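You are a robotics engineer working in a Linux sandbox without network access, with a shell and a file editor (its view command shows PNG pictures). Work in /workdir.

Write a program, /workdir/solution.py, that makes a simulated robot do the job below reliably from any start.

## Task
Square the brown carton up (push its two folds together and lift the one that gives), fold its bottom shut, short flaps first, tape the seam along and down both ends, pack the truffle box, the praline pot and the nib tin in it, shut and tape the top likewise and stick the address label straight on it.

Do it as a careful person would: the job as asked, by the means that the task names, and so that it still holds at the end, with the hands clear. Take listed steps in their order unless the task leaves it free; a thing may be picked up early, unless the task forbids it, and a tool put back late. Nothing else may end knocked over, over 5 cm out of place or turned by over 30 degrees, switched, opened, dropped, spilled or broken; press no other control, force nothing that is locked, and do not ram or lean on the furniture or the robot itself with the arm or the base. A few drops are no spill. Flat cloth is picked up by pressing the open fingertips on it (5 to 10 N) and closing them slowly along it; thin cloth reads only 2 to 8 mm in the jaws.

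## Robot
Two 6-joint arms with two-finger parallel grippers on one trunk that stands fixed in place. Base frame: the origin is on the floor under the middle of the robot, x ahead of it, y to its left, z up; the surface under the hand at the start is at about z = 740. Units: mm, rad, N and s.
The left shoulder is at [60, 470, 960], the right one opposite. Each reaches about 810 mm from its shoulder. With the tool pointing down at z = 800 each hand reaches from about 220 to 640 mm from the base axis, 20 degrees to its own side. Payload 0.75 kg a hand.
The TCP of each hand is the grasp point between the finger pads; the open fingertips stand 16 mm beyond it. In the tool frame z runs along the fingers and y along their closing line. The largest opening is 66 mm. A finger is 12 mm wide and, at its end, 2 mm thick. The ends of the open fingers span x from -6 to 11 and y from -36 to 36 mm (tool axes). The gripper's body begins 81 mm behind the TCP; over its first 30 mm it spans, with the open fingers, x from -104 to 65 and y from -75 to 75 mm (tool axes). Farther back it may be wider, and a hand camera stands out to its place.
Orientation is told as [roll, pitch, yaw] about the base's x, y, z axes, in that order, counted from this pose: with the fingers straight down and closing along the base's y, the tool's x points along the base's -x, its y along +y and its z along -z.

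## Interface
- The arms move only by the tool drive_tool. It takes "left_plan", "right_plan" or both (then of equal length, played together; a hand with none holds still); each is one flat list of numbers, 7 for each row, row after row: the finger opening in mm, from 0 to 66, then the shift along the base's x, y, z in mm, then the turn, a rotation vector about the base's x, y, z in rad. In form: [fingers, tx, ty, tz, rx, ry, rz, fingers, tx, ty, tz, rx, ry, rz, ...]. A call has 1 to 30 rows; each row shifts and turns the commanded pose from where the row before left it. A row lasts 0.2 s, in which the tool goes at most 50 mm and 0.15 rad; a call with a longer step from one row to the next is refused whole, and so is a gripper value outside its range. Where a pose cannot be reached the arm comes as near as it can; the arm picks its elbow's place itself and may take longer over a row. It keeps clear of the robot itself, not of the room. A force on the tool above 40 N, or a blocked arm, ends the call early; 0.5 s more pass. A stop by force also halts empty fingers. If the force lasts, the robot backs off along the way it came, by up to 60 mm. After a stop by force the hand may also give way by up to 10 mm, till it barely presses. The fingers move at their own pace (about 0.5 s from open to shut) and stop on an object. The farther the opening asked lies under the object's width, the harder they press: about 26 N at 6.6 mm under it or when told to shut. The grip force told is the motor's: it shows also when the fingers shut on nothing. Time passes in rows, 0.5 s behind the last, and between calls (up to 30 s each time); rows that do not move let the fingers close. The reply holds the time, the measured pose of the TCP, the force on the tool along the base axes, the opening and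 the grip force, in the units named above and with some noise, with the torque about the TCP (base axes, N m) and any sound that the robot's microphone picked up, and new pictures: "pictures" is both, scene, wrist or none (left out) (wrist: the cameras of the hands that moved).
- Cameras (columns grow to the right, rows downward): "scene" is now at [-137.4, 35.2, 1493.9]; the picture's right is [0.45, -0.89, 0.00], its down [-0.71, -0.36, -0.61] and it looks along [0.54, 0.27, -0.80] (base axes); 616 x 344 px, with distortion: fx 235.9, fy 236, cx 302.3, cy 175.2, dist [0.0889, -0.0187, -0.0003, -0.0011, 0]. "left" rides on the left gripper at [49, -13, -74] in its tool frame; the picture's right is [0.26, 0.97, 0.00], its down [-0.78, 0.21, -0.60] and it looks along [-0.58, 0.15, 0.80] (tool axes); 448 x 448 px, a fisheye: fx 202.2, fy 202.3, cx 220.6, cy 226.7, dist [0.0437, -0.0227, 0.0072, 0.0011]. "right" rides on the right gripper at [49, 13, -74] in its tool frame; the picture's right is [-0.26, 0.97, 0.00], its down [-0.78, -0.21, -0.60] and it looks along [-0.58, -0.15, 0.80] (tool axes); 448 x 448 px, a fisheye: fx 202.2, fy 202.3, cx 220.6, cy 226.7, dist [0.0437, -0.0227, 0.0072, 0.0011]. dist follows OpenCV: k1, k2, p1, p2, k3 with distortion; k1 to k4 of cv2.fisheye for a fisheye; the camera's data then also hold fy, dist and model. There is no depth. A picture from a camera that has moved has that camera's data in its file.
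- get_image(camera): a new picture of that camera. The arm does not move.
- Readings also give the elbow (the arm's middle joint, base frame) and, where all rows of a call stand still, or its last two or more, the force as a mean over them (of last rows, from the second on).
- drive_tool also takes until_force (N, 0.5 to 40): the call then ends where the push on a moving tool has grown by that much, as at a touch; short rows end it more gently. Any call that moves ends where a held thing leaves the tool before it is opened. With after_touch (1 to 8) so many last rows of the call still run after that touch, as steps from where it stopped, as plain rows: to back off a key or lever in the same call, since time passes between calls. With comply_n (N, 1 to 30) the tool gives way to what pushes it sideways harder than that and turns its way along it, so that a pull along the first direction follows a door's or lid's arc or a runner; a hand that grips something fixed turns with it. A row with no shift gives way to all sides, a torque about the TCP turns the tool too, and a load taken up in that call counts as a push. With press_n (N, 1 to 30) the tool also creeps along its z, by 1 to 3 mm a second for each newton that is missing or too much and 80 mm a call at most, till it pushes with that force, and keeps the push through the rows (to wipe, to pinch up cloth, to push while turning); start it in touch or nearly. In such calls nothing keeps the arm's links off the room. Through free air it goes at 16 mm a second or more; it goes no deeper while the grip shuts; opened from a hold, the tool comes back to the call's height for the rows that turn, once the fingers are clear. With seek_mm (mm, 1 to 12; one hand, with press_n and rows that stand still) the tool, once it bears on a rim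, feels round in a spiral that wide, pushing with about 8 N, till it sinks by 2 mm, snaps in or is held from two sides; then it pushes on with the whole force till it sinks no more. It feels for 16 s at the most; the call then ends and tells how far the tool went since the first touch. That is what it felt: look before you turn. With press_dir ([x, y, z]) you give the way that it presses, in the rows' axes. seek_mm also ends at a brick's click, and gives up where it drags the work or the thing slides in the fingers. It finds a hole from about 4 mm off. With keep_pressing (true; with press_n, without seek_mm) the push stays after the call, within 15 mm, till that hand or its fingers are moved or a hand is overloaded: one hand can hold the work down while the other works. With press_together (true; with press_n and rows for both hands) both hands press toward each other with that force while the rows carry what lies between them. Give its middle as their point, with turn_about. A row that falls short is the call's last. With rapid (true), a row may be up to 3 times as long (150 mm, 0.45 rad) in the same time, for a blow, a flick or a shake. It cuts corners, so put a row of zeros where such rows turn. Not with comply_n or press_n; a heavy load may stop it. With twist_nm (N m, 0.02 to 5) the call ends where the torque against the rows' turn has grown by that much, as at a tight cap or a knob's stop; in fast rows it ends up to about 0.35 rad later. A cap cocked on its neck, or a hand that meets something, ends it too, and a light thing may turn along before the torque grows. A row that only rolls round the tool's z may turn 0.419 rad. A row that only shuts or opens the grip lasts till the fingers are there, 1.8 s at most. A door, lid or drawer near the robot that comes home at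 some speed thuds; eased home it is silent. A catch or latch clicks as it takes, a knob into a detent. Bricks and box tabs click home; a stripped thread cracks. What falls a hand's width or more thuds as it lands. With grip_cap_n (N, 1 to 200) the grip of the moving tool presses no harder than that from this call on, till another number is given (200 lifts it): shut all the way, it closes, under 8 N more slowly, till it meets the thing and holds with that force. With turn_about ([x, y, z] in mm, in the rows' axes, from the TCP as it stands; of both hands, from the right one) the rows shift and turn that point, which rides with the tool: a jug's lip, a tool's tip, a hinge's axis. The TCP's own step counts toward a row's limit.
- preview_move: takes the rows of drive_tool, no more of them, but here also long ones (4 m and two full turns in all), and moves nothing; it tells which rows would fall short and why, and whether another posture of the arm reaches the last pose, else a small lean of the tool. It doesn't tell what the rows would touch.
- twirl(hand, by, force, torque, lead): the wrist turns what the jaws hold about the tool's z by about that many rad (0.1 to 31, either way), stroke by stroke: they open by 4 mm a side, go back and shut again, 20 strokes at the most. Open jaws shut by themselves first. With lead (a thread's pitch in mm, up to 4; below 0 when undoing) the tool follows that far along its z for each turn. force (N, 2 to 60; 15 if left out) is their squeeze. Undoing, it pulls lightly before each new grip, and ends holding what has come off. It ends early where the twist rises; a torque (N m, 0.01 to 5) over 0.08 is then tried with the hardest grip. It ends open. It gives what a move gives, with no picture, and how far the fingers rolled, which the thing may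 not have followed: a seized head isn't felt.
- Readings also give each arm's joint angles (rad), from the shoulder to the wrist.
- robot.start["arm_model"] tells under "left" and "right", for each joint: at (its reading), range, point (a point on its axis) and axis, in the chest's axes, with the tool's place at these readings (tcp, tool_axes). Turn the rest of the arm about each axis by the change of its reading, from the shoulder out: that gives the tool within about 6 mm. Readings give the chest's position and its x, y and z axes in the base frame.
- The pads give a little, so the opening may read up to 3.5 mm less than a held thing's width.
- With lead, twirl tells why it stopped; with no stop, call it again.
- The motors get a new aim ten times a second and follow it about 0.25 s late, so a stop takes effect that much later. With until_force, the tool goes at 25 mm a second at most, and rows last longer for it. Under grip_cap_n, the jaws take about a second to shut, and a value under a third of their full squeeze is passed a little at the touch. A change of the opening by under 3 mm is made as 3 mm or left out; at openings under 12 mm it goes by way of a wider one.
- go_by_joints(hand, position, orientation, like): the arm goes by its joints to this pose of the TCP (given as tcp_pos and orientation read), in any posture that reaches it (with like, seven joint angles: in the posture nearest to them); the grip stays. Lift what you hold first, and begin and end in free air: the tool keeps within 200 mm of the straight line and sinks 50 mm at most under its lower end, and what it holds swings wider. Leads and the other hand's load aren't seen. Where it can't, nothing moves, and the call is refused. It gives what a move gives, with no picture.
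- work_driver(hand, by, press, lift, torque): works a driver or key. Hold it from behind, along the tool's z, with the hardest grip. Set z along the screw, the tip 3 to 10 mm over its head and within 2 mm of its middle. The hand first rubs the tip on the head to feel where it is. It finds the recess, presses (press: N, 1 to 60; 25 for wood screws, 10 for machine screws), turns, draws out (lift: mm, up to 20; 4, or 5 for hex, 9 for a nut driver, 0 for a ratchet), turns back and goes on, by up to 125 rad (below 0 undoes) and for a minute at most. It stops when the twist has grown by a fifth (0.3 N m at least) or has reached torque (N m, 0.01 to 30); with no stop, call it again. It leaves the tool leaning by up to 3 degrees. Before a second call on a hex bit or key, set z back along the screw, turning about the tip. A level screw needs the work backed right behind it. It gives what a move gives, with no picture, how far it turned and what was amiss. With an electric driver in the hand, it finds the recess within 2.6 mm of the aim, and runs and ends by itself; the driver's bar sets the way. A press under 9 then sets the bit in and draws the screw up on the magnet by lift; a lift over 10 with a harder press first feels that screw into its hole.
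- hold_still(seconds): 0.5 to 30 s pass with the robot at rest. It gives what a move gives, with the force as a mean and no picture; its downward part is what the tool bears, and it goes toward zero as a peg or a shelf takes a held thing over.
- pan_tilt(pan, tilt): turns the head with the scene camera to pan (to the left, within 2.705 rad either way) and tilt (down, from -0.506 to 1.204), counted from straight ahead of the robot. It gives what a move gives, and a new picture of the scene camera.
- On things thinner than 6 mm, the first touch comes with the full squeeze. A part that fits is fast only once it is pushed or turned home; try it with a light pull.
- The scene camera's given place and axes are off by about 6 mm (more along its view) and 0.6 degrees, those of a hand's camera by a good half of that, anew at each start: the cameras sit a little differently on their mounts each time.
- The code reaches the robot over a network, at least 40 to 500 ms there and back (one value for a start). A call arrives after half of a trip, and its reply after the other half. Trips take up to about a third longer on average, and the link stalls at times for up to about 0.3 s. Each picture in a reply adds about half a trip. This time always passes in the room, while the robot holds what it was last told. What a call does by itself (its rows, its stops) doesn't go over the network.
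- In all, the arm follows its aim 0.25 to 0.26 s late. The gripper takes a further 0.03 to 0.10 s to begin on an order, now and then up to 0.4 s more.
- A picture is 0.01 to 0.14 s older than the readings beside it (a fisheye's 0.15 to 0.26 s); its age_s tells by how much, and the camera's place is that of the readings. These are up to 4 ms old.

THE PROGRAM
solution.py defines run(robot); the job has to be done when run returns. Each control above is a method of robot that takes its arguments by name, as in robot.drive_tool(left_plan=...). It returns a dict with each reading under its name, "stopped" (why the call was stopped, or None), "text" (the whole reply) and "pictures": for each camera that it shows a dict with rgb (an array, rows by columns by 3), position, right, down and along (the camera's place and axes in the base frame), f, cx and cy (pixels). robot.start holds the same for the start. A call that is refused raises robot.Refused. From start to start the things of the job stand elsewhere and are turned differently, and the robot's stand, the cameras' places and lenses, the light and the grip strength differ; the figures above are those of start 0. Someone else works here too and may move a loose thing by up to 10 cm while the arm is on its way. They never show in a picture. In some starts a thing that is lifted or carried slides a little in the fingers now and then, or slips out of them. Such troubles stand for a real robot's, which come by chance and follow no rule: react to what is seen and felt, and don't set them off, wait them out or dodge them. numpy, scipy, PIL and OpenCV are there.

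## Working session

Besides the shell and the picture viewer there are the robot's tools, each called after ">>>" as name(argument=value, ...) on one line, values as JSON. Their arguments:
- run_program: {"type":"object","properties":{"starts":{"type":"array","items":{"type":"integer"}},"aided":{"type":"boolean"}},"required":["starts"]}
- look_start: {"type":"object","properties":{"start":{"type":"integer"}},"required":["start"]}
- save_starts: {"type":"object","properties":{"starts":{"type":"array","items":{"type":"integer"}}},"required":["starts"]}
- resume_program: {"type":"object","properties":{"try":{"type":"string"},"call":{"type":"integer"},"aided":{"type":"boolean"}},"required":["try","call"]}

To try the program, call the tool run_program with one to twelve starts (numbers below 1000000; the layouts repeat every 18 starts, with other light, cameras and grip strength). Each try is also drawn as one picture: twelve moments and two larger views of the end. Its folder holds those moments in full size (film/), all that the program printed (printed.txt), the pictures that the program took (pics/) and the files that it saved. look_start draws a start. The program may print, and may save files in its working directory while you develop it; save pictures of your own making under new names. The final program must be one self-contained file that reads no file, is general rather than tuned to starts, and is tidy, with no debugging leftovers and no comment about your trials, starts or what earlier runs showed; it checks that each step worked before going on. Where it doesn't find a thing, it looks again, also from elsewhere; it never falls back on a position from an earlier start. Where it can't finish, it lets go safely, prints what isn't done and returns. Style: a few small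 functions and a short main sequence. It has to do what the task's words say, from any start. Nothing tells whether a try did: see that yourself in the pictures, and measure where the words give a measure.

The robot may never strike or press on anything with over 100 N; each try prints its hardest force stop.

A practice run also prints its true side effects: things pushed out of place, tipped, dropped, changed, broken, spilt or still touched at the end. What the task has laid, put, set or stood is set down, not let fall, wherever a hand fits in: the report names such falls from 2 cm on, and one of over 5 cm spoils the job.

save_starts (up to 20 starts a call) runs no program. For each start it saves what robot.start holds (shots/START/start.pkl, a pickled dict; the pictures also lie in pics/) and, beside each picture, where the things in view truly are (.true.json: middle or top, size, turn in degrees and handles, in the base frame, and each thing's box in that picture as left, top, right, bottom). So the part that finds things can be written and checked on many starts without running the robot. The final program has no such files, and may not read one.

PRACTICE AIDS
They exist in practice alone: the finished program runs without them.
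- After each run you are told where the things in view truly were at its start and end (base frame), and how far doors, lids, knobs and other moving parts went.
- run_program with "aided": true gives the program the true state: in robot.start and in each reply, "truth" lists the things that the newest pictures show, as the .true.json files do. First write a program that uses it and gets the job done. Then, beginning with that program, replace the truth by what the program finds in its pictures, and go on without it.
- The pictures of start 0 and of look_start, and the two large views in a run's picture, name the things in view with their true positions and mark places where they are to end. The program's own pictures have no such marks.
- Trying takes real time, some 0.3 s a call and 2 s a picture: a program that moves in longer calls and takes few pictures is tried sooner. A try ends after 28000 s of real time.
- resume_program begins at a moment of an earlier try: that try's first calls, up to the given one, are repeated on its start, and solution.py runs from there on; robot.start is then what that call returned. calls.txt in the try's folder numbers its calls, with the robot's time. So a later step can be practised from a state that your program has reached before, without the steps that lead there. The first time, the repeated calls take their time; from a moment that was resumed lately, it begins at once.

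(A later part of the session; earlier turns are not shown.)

```bash
cd /workdir && wc -l fin/*.py && ls dev
```

```text
  163 fin/1_kin.py
  195 fin/2_shapes.py
  205 fin/3_vision.py
  267 fin/4_motion.py
  188 fin/5_setup.py
  297 fin/6_close.py
  151 fin/7_pack.py
   74 fin/8_label.py
   67 fin/9_main.py
 1607 total
box1.py
build.py
cal_start0.pkl
cal_start4.pkl
cal_start5.pkl
caldata.pkl
cam.py
dry.py
dry2.py
e1.py
e10.py
e11.py
e12.py
e13.py
e14.py
e15.py
e16.py
e17.py
e18.py
e19.py
e2.py
e20.py
e21.py
e22.py
e23.py
e24.py
e25.py
e26.py
e27.py
e28.py
e29.py
e3.py
e30.py
e31.py
e32.py
e33.py
e34.py
e35.py
e4.py
e5.py
e6.py
e7.py
e8.py
e9.py
ed.py
finds.py
fit0.py
fit1.py
flip1.py
fold1.py
goods.py
gun1.py
gunend.py
harness.py
hub.py
label1.py
layouts.pkl
layouts.py
lb.sh
lg.sh
lib0.py
lib1.py
lq.sh
lt.sh
map.py
mk.sh
mont.py
open1.py
pack1.py
plot.py
pnp0.py
redo.py
servo0.py
servo1.py
show.py
smoke.py
srch.py
stand1.py
stubs.py
sum.sh
tape1.py
tape2.py
tape3.py
tc.py
top1.py
tumble1.py
v.py
x_retry.py
x_slow.py
zl.py
```

```bash
cd /workdir && cat fin/1_kin.py fin/2_shapes.py fin/4_motion.py
```

```text
"""Sets up, packs, tapes and labels a shipping carton with two arms. Units: mm, N; angles as noted."""
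from collections import namedtuple
from contextlib import suppress
from copy import copy, deepcopy
from functools import cache

import cv2
import numpy as np
from scipy.ndimage import map_coordinates
from scipy.spatial.transform import Rotation

X, Y, Z = np.eye(3)
FLAT = X + Y
TABLE = 740.0
HANDS = {"left": -1, "right": 1}
rad, norm = np.radians, np.linalg.norm


class Trouble(Exception):
    """A step did not come out as it should."""


def require(condition, complaint):
    if not condition:
        raise Trouble(complaint)


# ---------------------------------------------------------------- geometry

def vec(*values):
    return np.array(values, float)


def unit(v):
    return v / norm(v, axis=-1, keepdims=True)


def grid(*axes):
    return np.stack(np.meshgrid(*axes, indexing="ij"), -1).reshape(-1, len(axes)).astype(float)


def turn(rotvec):
    return cv2.Rodrigues(np.array(rotvec, float))[0]


def rotvec(R):
    return Rotation.from_matrix(R).as_rotvec()


def wrap(angle, period=2 * np.pi):
    return (angle + period / 2) % period - period / 2


def level(azimuth):
    return vec(np.cos(rad(azimuth)), np.sin(rad(azimuth)), 0)


def heading(v):
    return np.degrees(np.arctan2(v[1], v[0]))


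def yawed(azimuth):
    return turn(Z * rad(azimuth))


def frame(z, y):
    return np.c_[np.cross(y, z), y, z]


DOWN = frame(-Z, Y)


def lean(azimuth, tilt, roll=0):
    """Fingers down, tipped towards an azimuth (degrees); at roll 0 they close along a level line."""
    return yawed(azimuth) @ turn(-Y * rad(tilt)) @ DOWN @ yawed(roll)


# ---------------------------------------------------------------- arm model

UPPER_ARM, BEND, FOREARM, HAND = 305.9, 0.1961, 300.0, 200.0
LOWEST = vec(-3.054, -1.815, 0.25, -3.054, -1.832, -3.054)
HIGHEST = vec(3.054, 1.2217, 2.9, 3.054, 2.199, 3.054)


def shoulder(hand):
    return vec(60, -470 * HANDS[hand], 960)


def chain(hand, q):
    """Points on the six joint axes and the TCP, the axes, and the tool's orientation."""
    side = HANDS[hand]
    waist = turn(Z * side * q[0])
    forearm = waist @ turn(Y * (q[1] + q[2]))
    rolled = forearm @ turn(Z * side * q[3])
    R = rolled @ turn(Y * q[4]) @ turn(Z * side * q[5])
    base = shoulder(hand)
    elbow = base + waist @ turn(Y * (q[1] + BEND))[:, 2] * UPPER_ARM
    wrist = elbow + forearm[:, 2] * FOREARM
    axes = [Z * side, waist[:, 1], waist[:, 1], forearm[:, 2] * side, rolled[:, 1], R[:, 2] * side]
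    return np.array([base, base, elbow, elbow, wrist, wrist, wrist + R[:, 2] * HAND]), np.array(axes), R


def forward(hand, q):
    points, _, R = chain(hand, q)
    return points[-1], R


def inverse(hand, p, R, near=None):
    """Joint angles for a pose: the wrist posture nearest to `near`, else the one bent forwards."""
    side, reach = HANDS[hand], p - R[:, 2] * HAND - shoulder(hand)
    waist, d = np.arctan2(reach[1], reach[0]), np.clip(norm(reach), 20, UPPER_ARM + FOREARM - 0.01)
    lift = np.arccos(reach[2] / norm(reach)) - np.arccos((UPPER_ARM ** 2 + d * d - FOREARM ** 2) / (2 * UPPER_ARM * d)) - BEND
    elbow = np.pi - np.arccos((UPPER_ARM ** 2 + FOREARM ** 2 - d * d) / (2 * UPPER_ARM * FOREARM)) + BEND
    M = (turn(Z * waist) @ turn(Y * (lift + elbow))).T @ R
    q = vec(side * waist, lift, elbow, side * np.arctan2(M[1, 2], M[0, 2]), np.arccos(np.clip(M[2, 2], -1, 1)),
            side * np.arctan2(M[2, 1], -M[2, 0]))
    if near is None:
        return q
    flipped = q * vec(1, 1, 1, 1, -1, 1) + vec(0, 0, 0, np.pi, 0, np.pi)
    return min((near + wrap(option - near) for option in (q, flipped)), key=lambda option: abs(option - near).sum())


def margin(q):
    return np.minimum(q - LOWEST, HIGHEST - q).min()


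def torques(hand, q, force, point):
    """Joint torques (N m) of a force at a point given in the tool's axes."""
    points, axes, R = chain(hand, q)
    return (np.cross(axes, points[-1] + R @ point - points[:-1]) @ force) / 1000


def sag(q):
    """How far each joint's reading comes to rest from its command under the arm's own weight."""
    upper, fore = np.sin(q[1] + BEND), np.sin(q[1] + q[2])
    hand = np.sin(q[4]) * np.cos(q[3]) * np.cos(q[1] + q[2]) + np.cos(q[4]) * fore
    return vec(0, upper + 17.5 * fore + 1.2 * hand, 10.2 * fore + 10 * hand, -9 * np.sin(q[4]) * np.sin(q[3]) * fore, 0, 0) / 1000


# A calibration holds the camera's turn and shift on its mount, the joints' offsets, and the shoulder's shift and tilt.
CAMERA_SPREAD = vec(*[0.008] * 3, *[4] * 3, *[0] * 11)
ARM_SPREAD = vec(*[0.005] * 3, *[2.5] * 3, 0.02, 0.01, 0.01, 0.05, 0.05, 0.05, 5, 5, 3, 0.005, 0.005)


def true_pose(hand, q, calibration):
    (p, R), tilt = forward(hand, q + calibration[6:12]), turn([*calibration[15:], 0])
    return shoulder(hand) + calibration[12:15] + tilt @ (p - shoulder(hand)), tilt @ R


def joints_for(hand, p, R, calibration, near=None):
    tilt, offsets = turn([*calibration[15:], 0]), calibration[6:12]
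    p = shoulder(hand) + (p - shoulder(hand) - calibration[12:15]) @ tilt
    return inverse(hand, p, tilt.T @ R, None if near is None else near + offsets) - offsets


def tool_pose(reply, hand):
    return vec(*reply[hand + "_tcp_pos"]), Rotation.from_euler("xyz", reply[hand + "_orientation"]).as_matrix() @ DOWN


def joint_reading(reply, hand):
    return inverse(hand, *tool_pose(reply, hand), np.delete(vec(*reply[hand + "_joint angles"]), 2))


# ---------------------------------------------------------------- the things, as sets of convex solids

CORNERS = grid((-1, 1), (-1, 1), (-1, 1))
WALLS = ("left", "right", "near", "far")
LOWER, UPPER = -1, 1


def block(middle, *halves):
    return middle + CORNERS @ np.array(halves, float)


def ring(middle, radius):
    return middle + np.array([level(azimuth) for azimuth in range(0, 360, 15)]) * radius


def drum(middle, radius, half_height):
    return np.vstack([ring(middle + Z * z, radius) for z in (-half_height, half_height)])


OUTWARDS = np.vstack([ring(0 * Z, 1), Z])


class Thing:
    """A rigid thing at `place` (x, y, yaw). It is found by its patches of colour, then by the outline of its parts.

    The patches of a round thing are given as seen along x."""
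    plausible = True

    def __init__(self, name, colour, patches, yaws, parts, other_parts=()):
        self.name, self.colour, self.patches, self.yaws = name, colour, patches, yaws
        self.parts, self.bulk = parts, [*parts, *other_parts]
        self.size, self.round = self.bulk[-1].max(0), len(yaws) == 1
        self.place, self.spread = np.zeros(3), vec(15, 15, 0 if self.round else 10)

    def at(self, points):
        return points @ yawed(self.place[2]).T + vec(*self.place[:2], TABLE)

    def solids(self):
        return [self.at(part) for part in self.parts]


def distance(thing, points):
    """How near any of the points comes to a thing, from the side or from above."""
    reach = (points - vec(*thing.place[:2], TABLE)) @ yawed(thing.place[2]) @ OUTWARDS.T
    return min((reach - (part @ OUTWARDS.T).max(0)).max(1).min() for part in thing.bulk)


def truffle_box():
    patches = {"red": grid(range(-60, 61, 15), (-18, 0, 18), (10, 34))}
    return Thing("truffle box", "red", patches, range(-90, 90, 15), [block(Z * 17, X * 65, Y * 22.5, Z * 17)])


def praline_pot():
    patches = {"gold": ring(Z * 62, 21), "amber": ring(Z * 25, 17), "bare": ring(Z * 33, 55)}
    return Thing("praline pot", "gold", patches, [0], [drum(Z * 61.3, 25.2, 5.7)], [drum(Z * 33.5, 27, 33.5)])


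def nib_tin():
    patches = {"teal": np.vstack([ring(Z * z, 27)[8:17] for z in (4, 53)]), "bare": ring(Z * 33, 55)}
    return Thing("nib tin", None, patches, [0], [np.vstack([ring(0 * Z, 26), drum(Z * 66.5, 27, 5.5)])])


ON_SIDE = frame(X, Y)


def toppled(good):
    """The same thing after it has fallen over, with its top towards its yaw."""
    def laid(points):
        return (points - Z * good.size[2] / 2) @ ON_SIDE.T + Z * good.size[0]

    patches = {colour: points if colour == "bare" else laid(points) for colour, points in good.patches.items()}
    return Thing(good.name, None if good.round else good.colour, patches, range(0, 360, 15), [laid(good.bulk[-1])])


def address_label(height=75):
    border = np.vstack([grid(range(-20, 81, 20), (-49, 49), [height]), grid([72], range(-40, 41, 20), [height])])
    patches = {"white": grid(range(-45, 46, 15), (-31, 31), [height]), "dark": border}
    sheet, feeder = block(Z * height, X * 57, Y * 38, Z * 0.2), block(vec(27, 0, 37), X * 60, Y * 60, Z * 37)
    return Thing("address label", "white", patches, range(-60, 61, 10), [sheet], [feeder])


GUN_ROLL, GUN_ROLLER, GUN_GRIP = vec(35, 7.5, 29), vec(141.5, -51, 29), vec(-41, -17, 25)


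def tape_gun():
    patches = {"red": np.vstack([grid(range(-145, -30, 10), [-17], [40]), ring(GUN_ROLL + Z * 27, 22)[::2]]),
               "orange": ring(GUN_ROLL + Z * 24, 47)}
    parts = [drum(GUN_ROLL, 55, 24), block(vec(-90, -17, 29), X * 63.5, Y * 11, Z * 16)]
    return Thing("tape gun", "amber", patches, range(-60, 61, 6), parts, [block(vec(110, -30, 29), X * 45, Y * 35, Z * 29)])


class Carton:
    """`place` is x, y, yaw and the corners' angle. While it lies, its near wall is the roof and its lower end faces the robot."""
    name, colour, round = "carton", "card", False

    def __init__(self):
        self.place, self.spread, self.standing = vec(0, 0, 0, 2), vec(15, 15, 5, 0), False
        self.flaps = {(wall, end): np.zeros(1) for wall in WALLS for end in (LOWER, UPPER)}

    @property
    def pose(self):
        x, y, yaw, corner = self.place
        along = level(yaw)
        if not self.standing:
            return vec(x, y, TABLE + 4 + 75 * np.sin(rad(corner))), np.c_[along, Z, np.cross(along, Z)]
        return vec(x, y, TABLE + (50 if self.flaps["far", LOWER] > 45 else 124)), yawed(yaw)

    @property
    def yaws(self):
        return range(60, 200, 5) if self.standing else range(50, 141, 5)

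    @property
    def plausible(self):
        return not self.standing or abs(self.place[3] - 90) < 16

    @property
    def rim(self):
        """The height above which a hand passes over the open flaps."""
        return self.pose[0][2] + 148

    @property
    def bulk(self):
        height = self.top()[2] - TABLE + 74 * (self.flaps["far", UPPER][0] < 70)
        return [block(Z * height / 2, X * 114, Y * 79, Z * height / 2)]

    def top(self, along=0, far=0, up=0):
        """A point counted from the middle of the shut top; the seam runs towards the left wall."""
        p, R = self.pose
        return p + R @ vec(along, -far, 50 + up)

    def fold(self, walls, angle):
        for wall in walls:
            self.flaps[wall, UPPER][0] = angle

    def wall(self, name):
        """Middle, outward normal, direction of the flaps' creases and half length."""
        p, R = self.pose
        across = R @ level(180 - self.place[3])
        sign = 1 if name in ("left", "near") else -1
        if name in HANDS:
            out = np.cross(across, R[:, 2]) * sign
            return p + R[:, 0] * 110 * sign + out * 2, out, across, 75
        return p + (across * 75 + R[:, 1] * 2) * sign, R[:, 1] * sign, R[:, 0], 110

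    def flap(self, name, angle, end=UPPER):
        """A flap's pivot, and its direction and outward normal when it is folded by `angle` degrees."""
        middle, out, _, _ = self.wall(name)
        axis, cos, sin = self.pose[1][:, 2] * end, np.cos(rad(angle)), np.sin(rad(angle))
        return middle + axis * (44 if name in HANDS else 48), axis * cos - out * sin, axis * sin + out * cos

    def solids(self):
        solids = []
        for name in WALLS:
            middle, out, crease, half = self.wall(name)
            solids.append(block(middle, crease * (half + 1), out * 1.5, np.cross(out, crease) * 47.5))
            for end in (LOWER, UPPER):
                pivot, span, normal = self.flap(name, self.flaps[name, end][0], end)
                solids.append(block(pivot + span * 38, crease * (half - 2.4), span * 38, normal * 1.5))
        return solids

    @property
    def patches(self):
        points = np.vstack([solid[[0, 3, 4, 7]] * 0.9 + solid.mean(0) * 0.1 for solid in self.solids()])
        return {"card": (points - vec(*self.place[:2], TABLE)) @ yawed(self.place[2])}


class Held:
    """A thing in a hand. In the thing's axes the TCP is at `grip` and the tool's axes are R; `slip` is what has changed since."""

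    def __init__(self, arm, thing, grip, R, opening):
        self.arm, self.thing, self.grip, self.R, self.opening = arm, thing, grip, R, opening
        self.colour, self.parts = thing.colour, thing.parts
        self.slip, self.spread, self.slack = np.zeros(6), vec(0.015, 0.08, 0.06, 5, 1, 4), vec(0.1, 0.1, 0.1, 8, 8, 8)

    def in_tool(self, points):
        return (points - self.grip - self.slip[3:]) @ turn(-self.slip[:3]) @ self.R

    def at(self, points):
        return self.arm.pose.p + self.in_tool(points) @ self.arm.pose.R.T

    def solids(self):
        return [self.at(part) for part in self.parts]

    def aim(self, point, spot, R):
        """The hand's pose that brings a point of the thing to a spot, with the thing's axes at R."""
        R = R @ turn(-self.slip[:3]) @ self.R
        return Aim(spot - R @ self.in_tool(point), R)

    def over(self, place, height=0):
        return self.aim(0 * Z, vec(*place[:2], TABLE + height), yawed(place[2]))

    def ease(self, place, things=(), heights=(0,)):
        return min(self.arm.ease(self.over(place, height)._replace(opening=self.opening), things) for height in heights)


# ---------------------------------------------------------------- moving the arms

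STIFFNESS, FRICTION = vec(43, 265, 227, 12, 37, 10), vec(1.5, 13, 5, 3, 3, 3) / 1000
NO_PUSH, DECK_EDGE = np.zeros(3), vec(178, 0, 833)
Aim = namedtuple("Aim", "p R opening push", defaults=(None, None))


def tips(point, R, opening=None, push=None):
    return Aim(point - 16 * R[:, 2], R, opening, push)


@cache
def hand_shape(hand, opening):
    """Points all over the fingers, the rail, the cameras and the wrist."""
    half = (66 if opening is None else opening) / 2
    fingers = [grid((2 - wide, 2 + wide), (-half - thick, -half, half, half + thick), [z])
               for z, wide, thick in ((16, 6, 2), (1, 12, 8), (-14, 19, 15), (-45, 30, 28))]
    camera = grid((36, 62), (-14, 14), (-60, -86)) + Y * 13 * HANDS[hand]
    return np.vstack([*fingers, camera, grid((-25, 25), (-75, -38, 0, 38, 75), (-72, -100)),
                      grid((-45, -75, -104), (-22, 22), (-100, -130)), grid((-25, 25), (-30, 30), (-140, -200))])


class Arm:
    """Commands a soft arm so that it truly gets to its aim, and pushes there as asked."""

    def __init__(self, cell, hand):
        self.cell, self.hand, self.calibration = cell, hand, cell.calibrations[hand]
        self.opening, self.push, self.push_point, self.holding = 66, NO_PUSH, np.zeros(3), None
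        self.aim, self.drag, self.command = self.q, np.zeros(6), forward(hand, self.q - sag(self.q))
        self.bias, self.error = np.zeros(6), np.zeros(6)

    @property
    def q(self):
        return joint_reading(self.cell.reply, self.hand)

    @property
    def width(self):
        return self.cell.reply[self.hand + "_width"]

    @property
    def loaded(self):
        return isinstance(self.holding, Held) and self.width > 15

    @property
    def pose(self):
        return Aim(*true_pose(self.hand, self.q, self.calibration))

    @property
    def goal(self):
        return Aim(*true_pose(self.hand, self.aim, self.calibration))

    def points(self, aim):
        return aim.p + hand_shape(self.hand, aim.opening) @ aim.R.T

    def ease(self, aim, things=()):
        """The room (mm, or hundredths of a radian) that a pose leaves to the things, the robot and the joints' ends."""
        q, wrist = joints_for(self.hand, aim.p, aim.R, self.calibration), aim.p - aim.R[:, 2] * HAND
        span, points = norm(wrist - shoulder(self.hand)), self.points(aim)
        deck = min(((points - DECK_EDGE)[:, ::2].max(1) - 10).min(), ((wrist - DECK_EDGE)[::2] - (27, 32)).max())
        return min(100 * margin(q), 100 * q[4] - 20, 600 - span, span - 170, deck, *[distance(thing, points) for thing in things])

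    def row(self, q, opening, push, bias):
        self.drag = np.clip(self.drag + (q - self.aim) / 0.003, -1, 1)
        self.aim, self.opening, self.push, self.bias = q, opening, push, bias
        p, R = forward(self.hand, q - sag(q) + FRICTION * self.drag + torques(self.hand, q, push, self.push_point) / STIFFNESS)
        shift, spin = p - bias[:3] - self.command[0], rotvec(turn(-bias[3:]) @ R @ self.command[1].T)
        excess = max(1, norm(shift) / 49.5, norm(spin) / 0.149)
        self.command = self.command[0] + shift / excess, turn(spin / excess) @ self.command[1]
        return [float(value) for value in (opening, *shift / excess, *spin / excess)]

    def move(self, way, **options):
        self.cell.move({self: way}, **options)

    def shift(self, offset, opening=None, push=None, **options):
        self.move(Aim(self.goal.p + offset, self.goal.R, opening, push), **options)

    def bear_down(self, force):
        self.move(self.pose._replace(push=-Z * force), trim=0)

    def grip(self, opening, hold=3, **options):
        self.shift(0 * Z, opening, hold=hold, trim=0, **options)

    def travel(self, aim, floor=950, trim=0.6):
        """Goes by the joints, with the shoulder raised so that the hand and its load pass above `floor`."""
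        shape, swing = hand_shape(self.hand, 66), 0.13
        if self.holding:
            shape, swing = np.vstack([shape, self.holding.in_tool(np.vstack(self.holding.thing.bulk))]), 0.08

        def raised(q):
            p, R = true_pose(self.hand, q, self.calibration)
            low = p[2] + (shape @ R[2]).min()
            return q if low > floor - 3 or q[1] < -1 else raised(q - np.eye(6)[1] * (floor - low) / 800)

        end = joints_for(self.hand, aim.p, aim.R, self.calibration)
        way = np.array([self.aim, *map(raised, np.linspace(self.aim, end, 2 + int(abs(end - self.aim).max() / 0.15))), end])
        spots = np.array([forward(self.hand, q)[0] for q in way])
        swings, steps = (norm(np.diff(path, axis=0), axis=1) for path in (way, spots))
        rows = np.r_[0, np.cumsum(np.maximum(swings / swing, steps / 30))]
        track = np.array([np.interp(np.linspace(0, rows[-1], 2 + int(rows[-1])), rows, joint) for joint in way.T]).T
        opening = self.opening if aim.opening is None else aim.opening
        self.cell.play({self: [(q, opening, self.push) for q in track[1:]]}, hold=1, trim=trim)

    def park(self, floor=950):
        self.travel(Aim(vec(320, -430 * HANDS[self.hand], 1060), lean(0, 15)), floor, trim=0)


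class Cell:
    """The robot, and what it knows of the things on its table."""

    def __init__(self, robot):
        self.robot, self.reply = robot, robot.start
        self.calibrations = {camera: np.zeros(17) for camera in (*HANDS, "scene")}
        self.left, self.right = self.arms = [Arm(self, hand) for hand in HANDS]
        self.carton, self.gun, self.label = Carton(), tape_gun(), address_label()
        self.goods = [truffle_box(), praline_pot(), nib_tin()]
        self.edge, self.gun_home, self.random = 220, None, np.random.default_rng(0)
        self.label_taken = self.retrying = False

    @property
    def others(self):
        return [*self.goods, self.gun, self.label]

    @property
    def table(self):
        return grid(np.arange(self.edge + 15, 740, 8), range(-620, 440, 8), [0])

    def both(self, left_way, right_way, **options):
        self.move({self.left: left_way, self.right: right_way}, **options)

    def move(self, ways, step=15, swing=0.11, hold=2, trim=0.8, **options):
        """Takes arms through their aims in straight lines, by `step` mm or `swing` rad a row."""
        tracks = {arm: [(arm.aim, arm.opening, arm.push)] for arm in ways}
        for aims in zip(*[way if isinstance(way, list) else [way] for way in ways.values()]):
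            starts = [true_pose(arm.hand, track[-1][0], arm.calibration) for arm, track in tracks.items()]
            legs = [(aim.p - p, rotvec(aim.R @ R.T)) for aim, (p, R) in zip(aims, starts)]
            whirl = max(abs(joints_for(arm.hand, aim.p, aim.R, arm.calibration, track[-1][0]) - track[-1][0]).max()
                        for (arm, track), aim in zip(tracks.items(), aims))
            count = 1 + int(max(whirl / 0.12, *[max(norm(shift) / step, norm(spin) / swing) for shift, spin in legs]))
            for (arm, track), aim, (p, R), (shift, spin) in zip(tracks.items(), aims, starts, legs):
                _, opening, push = track[-1]
                for share in np.arange(1, count + 1) / count:
                    q = joints_for(arm.hand, p + shift * share, turn(spin * share) @ R, arm.calibration, track[-1][0])
                    track.append((q, opening if aim.opening is None else aim.opening,
                                  push if aim.push is None else push + (aim.push - push) * share))
        self.play({arm: track[1:] for arm, track in tracks.items()}, hold, trim, **options)

    def play(self, tracks, hold, trim, **options):
        """Sends the rows. In free air, `trim` is the share of the remaining error that the next move makes up for."""
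        for arm, track in tracks.items():
            require(min(margin(q) for q, *_ in track) > 0, f"the {arm.hand} arm cannot reach its aim")
            biases = np.linspace(arm.bias, arm.bias + arm.error, len(track) + 1)[1:]
            track[:] = [(*state, bias) for state, bias in zip(track, biases)]
            track += track[-1:] * hold
        done = 0
        while done < len(track):
            plans = {arm.hand + "_plan": sum((arm.row(*state) for state in tracks[arm][done:done + 30]), []) for arm in tracks}
            self.reply = self.robot.drive_tool(**plans, **options)
            if not self.reply["stopped"] and "out of reach" not in self.reply["text"]:
                done += 30
                continue
            for arm, track in tracks.items():
                arm.aim, arm.command, arm.bias, arm.error = arm.q, tool_pose(self.reply, arm.hand), np.zeros(6), np.zeros(6)
                track[:] = [(*state, arm.bias) for *state, _ in track]
            let_go = "left the tool" in self.reply["text"] and not any(arm.holding for arm in tracks)
            require(let_go, self.reply["stopped"] or "a pose is out of reach")
            done += np.argmin([norm(q - arm.aim) for q, *_ in track[done:done + 30]])
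        for arm in tracks:
            arm.error = trim * np.r_[arm.pose.p - arm.goal.p, 0.75 * rotvec(arm.pose.R @ arm.goal.R.T)]

    def wait(self, seconds):
        self.reply = self.robot.hold_still(seconds=seconds)

    def look(self, camera):
        return View(camera, self.robot.get_image(camera=camera)["pictures"][camera], self.reply, self.calibrations[camera])

    def find(self, thing, flaps=(), least=0.3):
        """Looks for a thing all over the table, from the head and then from each hand."""
        before = thing.place.copy()
        for camera in ("scene", *HANDS):
            if search(self.look(camera), thing, self.table, thing.yaws, flaps) > least:
                return
            thing.place[:] = before
        raise Trouble(f"the {thing.name} is not to be seen as it should be")

    def track(self, thing, camera="scene", flaps=()):
        """Measures a thing again, even if it has been shoved aside, and returns how far it has gone."""
        before = thing.place.copy()
        yaws = before[2] + np.unique(np.arange(-40, 41, 5) * (thing.spread[2] > 0))
        if search(self.look(camera), thing, around(before), yaws, flaps) < (0.5 if camera == "scene" else 0.4):
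            thing.place[:] = before
            self.find(thing, flaps, 0.5)
        return norm((thing.place - before)[:3])


# ---------------------------------------------------------------- picking up and setting down

def come_to(cell, aims):
    """Brings hands next to the carton, and makes sure that it is still where it was."""
    for _ in range(3):
        for arm, aim in aims().items():
            arm.travel(aim, floor=cell.carton.rim)
        if cell.track(cell.carton) < 8:
            return
    raise Trouble("the carton does not stay in its place")


def roomiest(grasps, things=()):
    """The first of the grasps that has room enough where the thing now is, else the one that has the most."""
    return lambda: max(grasps, key=lambda grasp: min(6, grasp.ease(grasp.thing.place, things, (0, 75))))


def pick_up(cell, thing, choose, floor, squeeze):
    """Takes a thing by the grasp that `choose` finds, and follows it if it is moved while the hand is on its way."""
    for _ in range(4):
        held = choose()
        arm = held.arm
        arm.travel(held.over(thing.place, 75)._replace(opening=held.opening), floor)
        if cell.track(thing, arm.hand) < 10:
            arm.move(held.over(thing.place, 45))
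            if cell.track(thing, arm.hand) < 10:
                break
    else:
        raise Trouble(f"the {thing.name} does not stay in its place")
    arm.move(held.over(thing.place, 28))
    arm.move(held.over(thing.place), step=5, until_force=20)
    arm.grip(0, hold=7, grip_cap_n=squeeze)
    arm.holding = held
    require(arm.loaded, f"the {thing.name} is not between the fingers")
    return held


def check_hold(cell, held):
    """Sees how far a thing has swung and slid between the fingers, and returns whether that could be made out."""
    require(held.arm.loaded, f"the {held.thing.name} has slipped out")
    view, hinge = cell.look(held.arm.hand), np.r_[held.R[:, 1], 0, 0, 0]
    best, slip = 0.5, (before := held.slip.copy())
    for swing, reaches in ((0, (8, 5, 3, 3)), *[(swing, (30, 15, 6, 3, 3)) for swing in (0, 0.2, -0.2, 0.4)]):
        held.slip[:] = before + hinge * swing
        share, = adjust([view], held, [(held.slip, hinge * (hinge @ held.slip), held.spread)], reaches)
        if share > best + 0.2 * (swing != 0):
            best, slip = share, held.slip.copy()
        if best > 0.75:
            break
    held.slip[:] = slip * (abs(slip) > held.slack).any()
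    return best > 0.5


def set_down(cell, held, place, floor, hover=80, height=1, checked=True):
    arm = held.arm
    arm.travel(held.over(place, hover), floor)
    if checked:
        check_hold(cell, held)
    for above in (*range(hover - 50, 30, -50), 22, 7):
        arm.move(held.over(place, height + above), step=10 if above > 10 else 5)
    arm.move(held.over(place, height)._replace(push=NO_PUSH), step=3, trim=0)
    require(arm.loaded, f"the {held.thing.name} has slipped out")
    arm.holding, arm.push_point, held.thing.place[:] = None, 0 * Z, place * (held.thing.spread > 0)
    arm.grip(held.opening, grip_cap_n=200)
    arm.shift(Z * hover, step=12)


def put_back(cell, held, home, floor, checked=True):
    """Sets a thing down at `home`, turned no more than the arm's reach calls for."""
    places = home + grid([0], [0], (0, -5, 5, -10, 10, -15, 15))
    set_down(cell, held, max(places, key=lambda place: min(10, held.ease(place, (), (0, 40, 80)))), floor, checked=checked)
```

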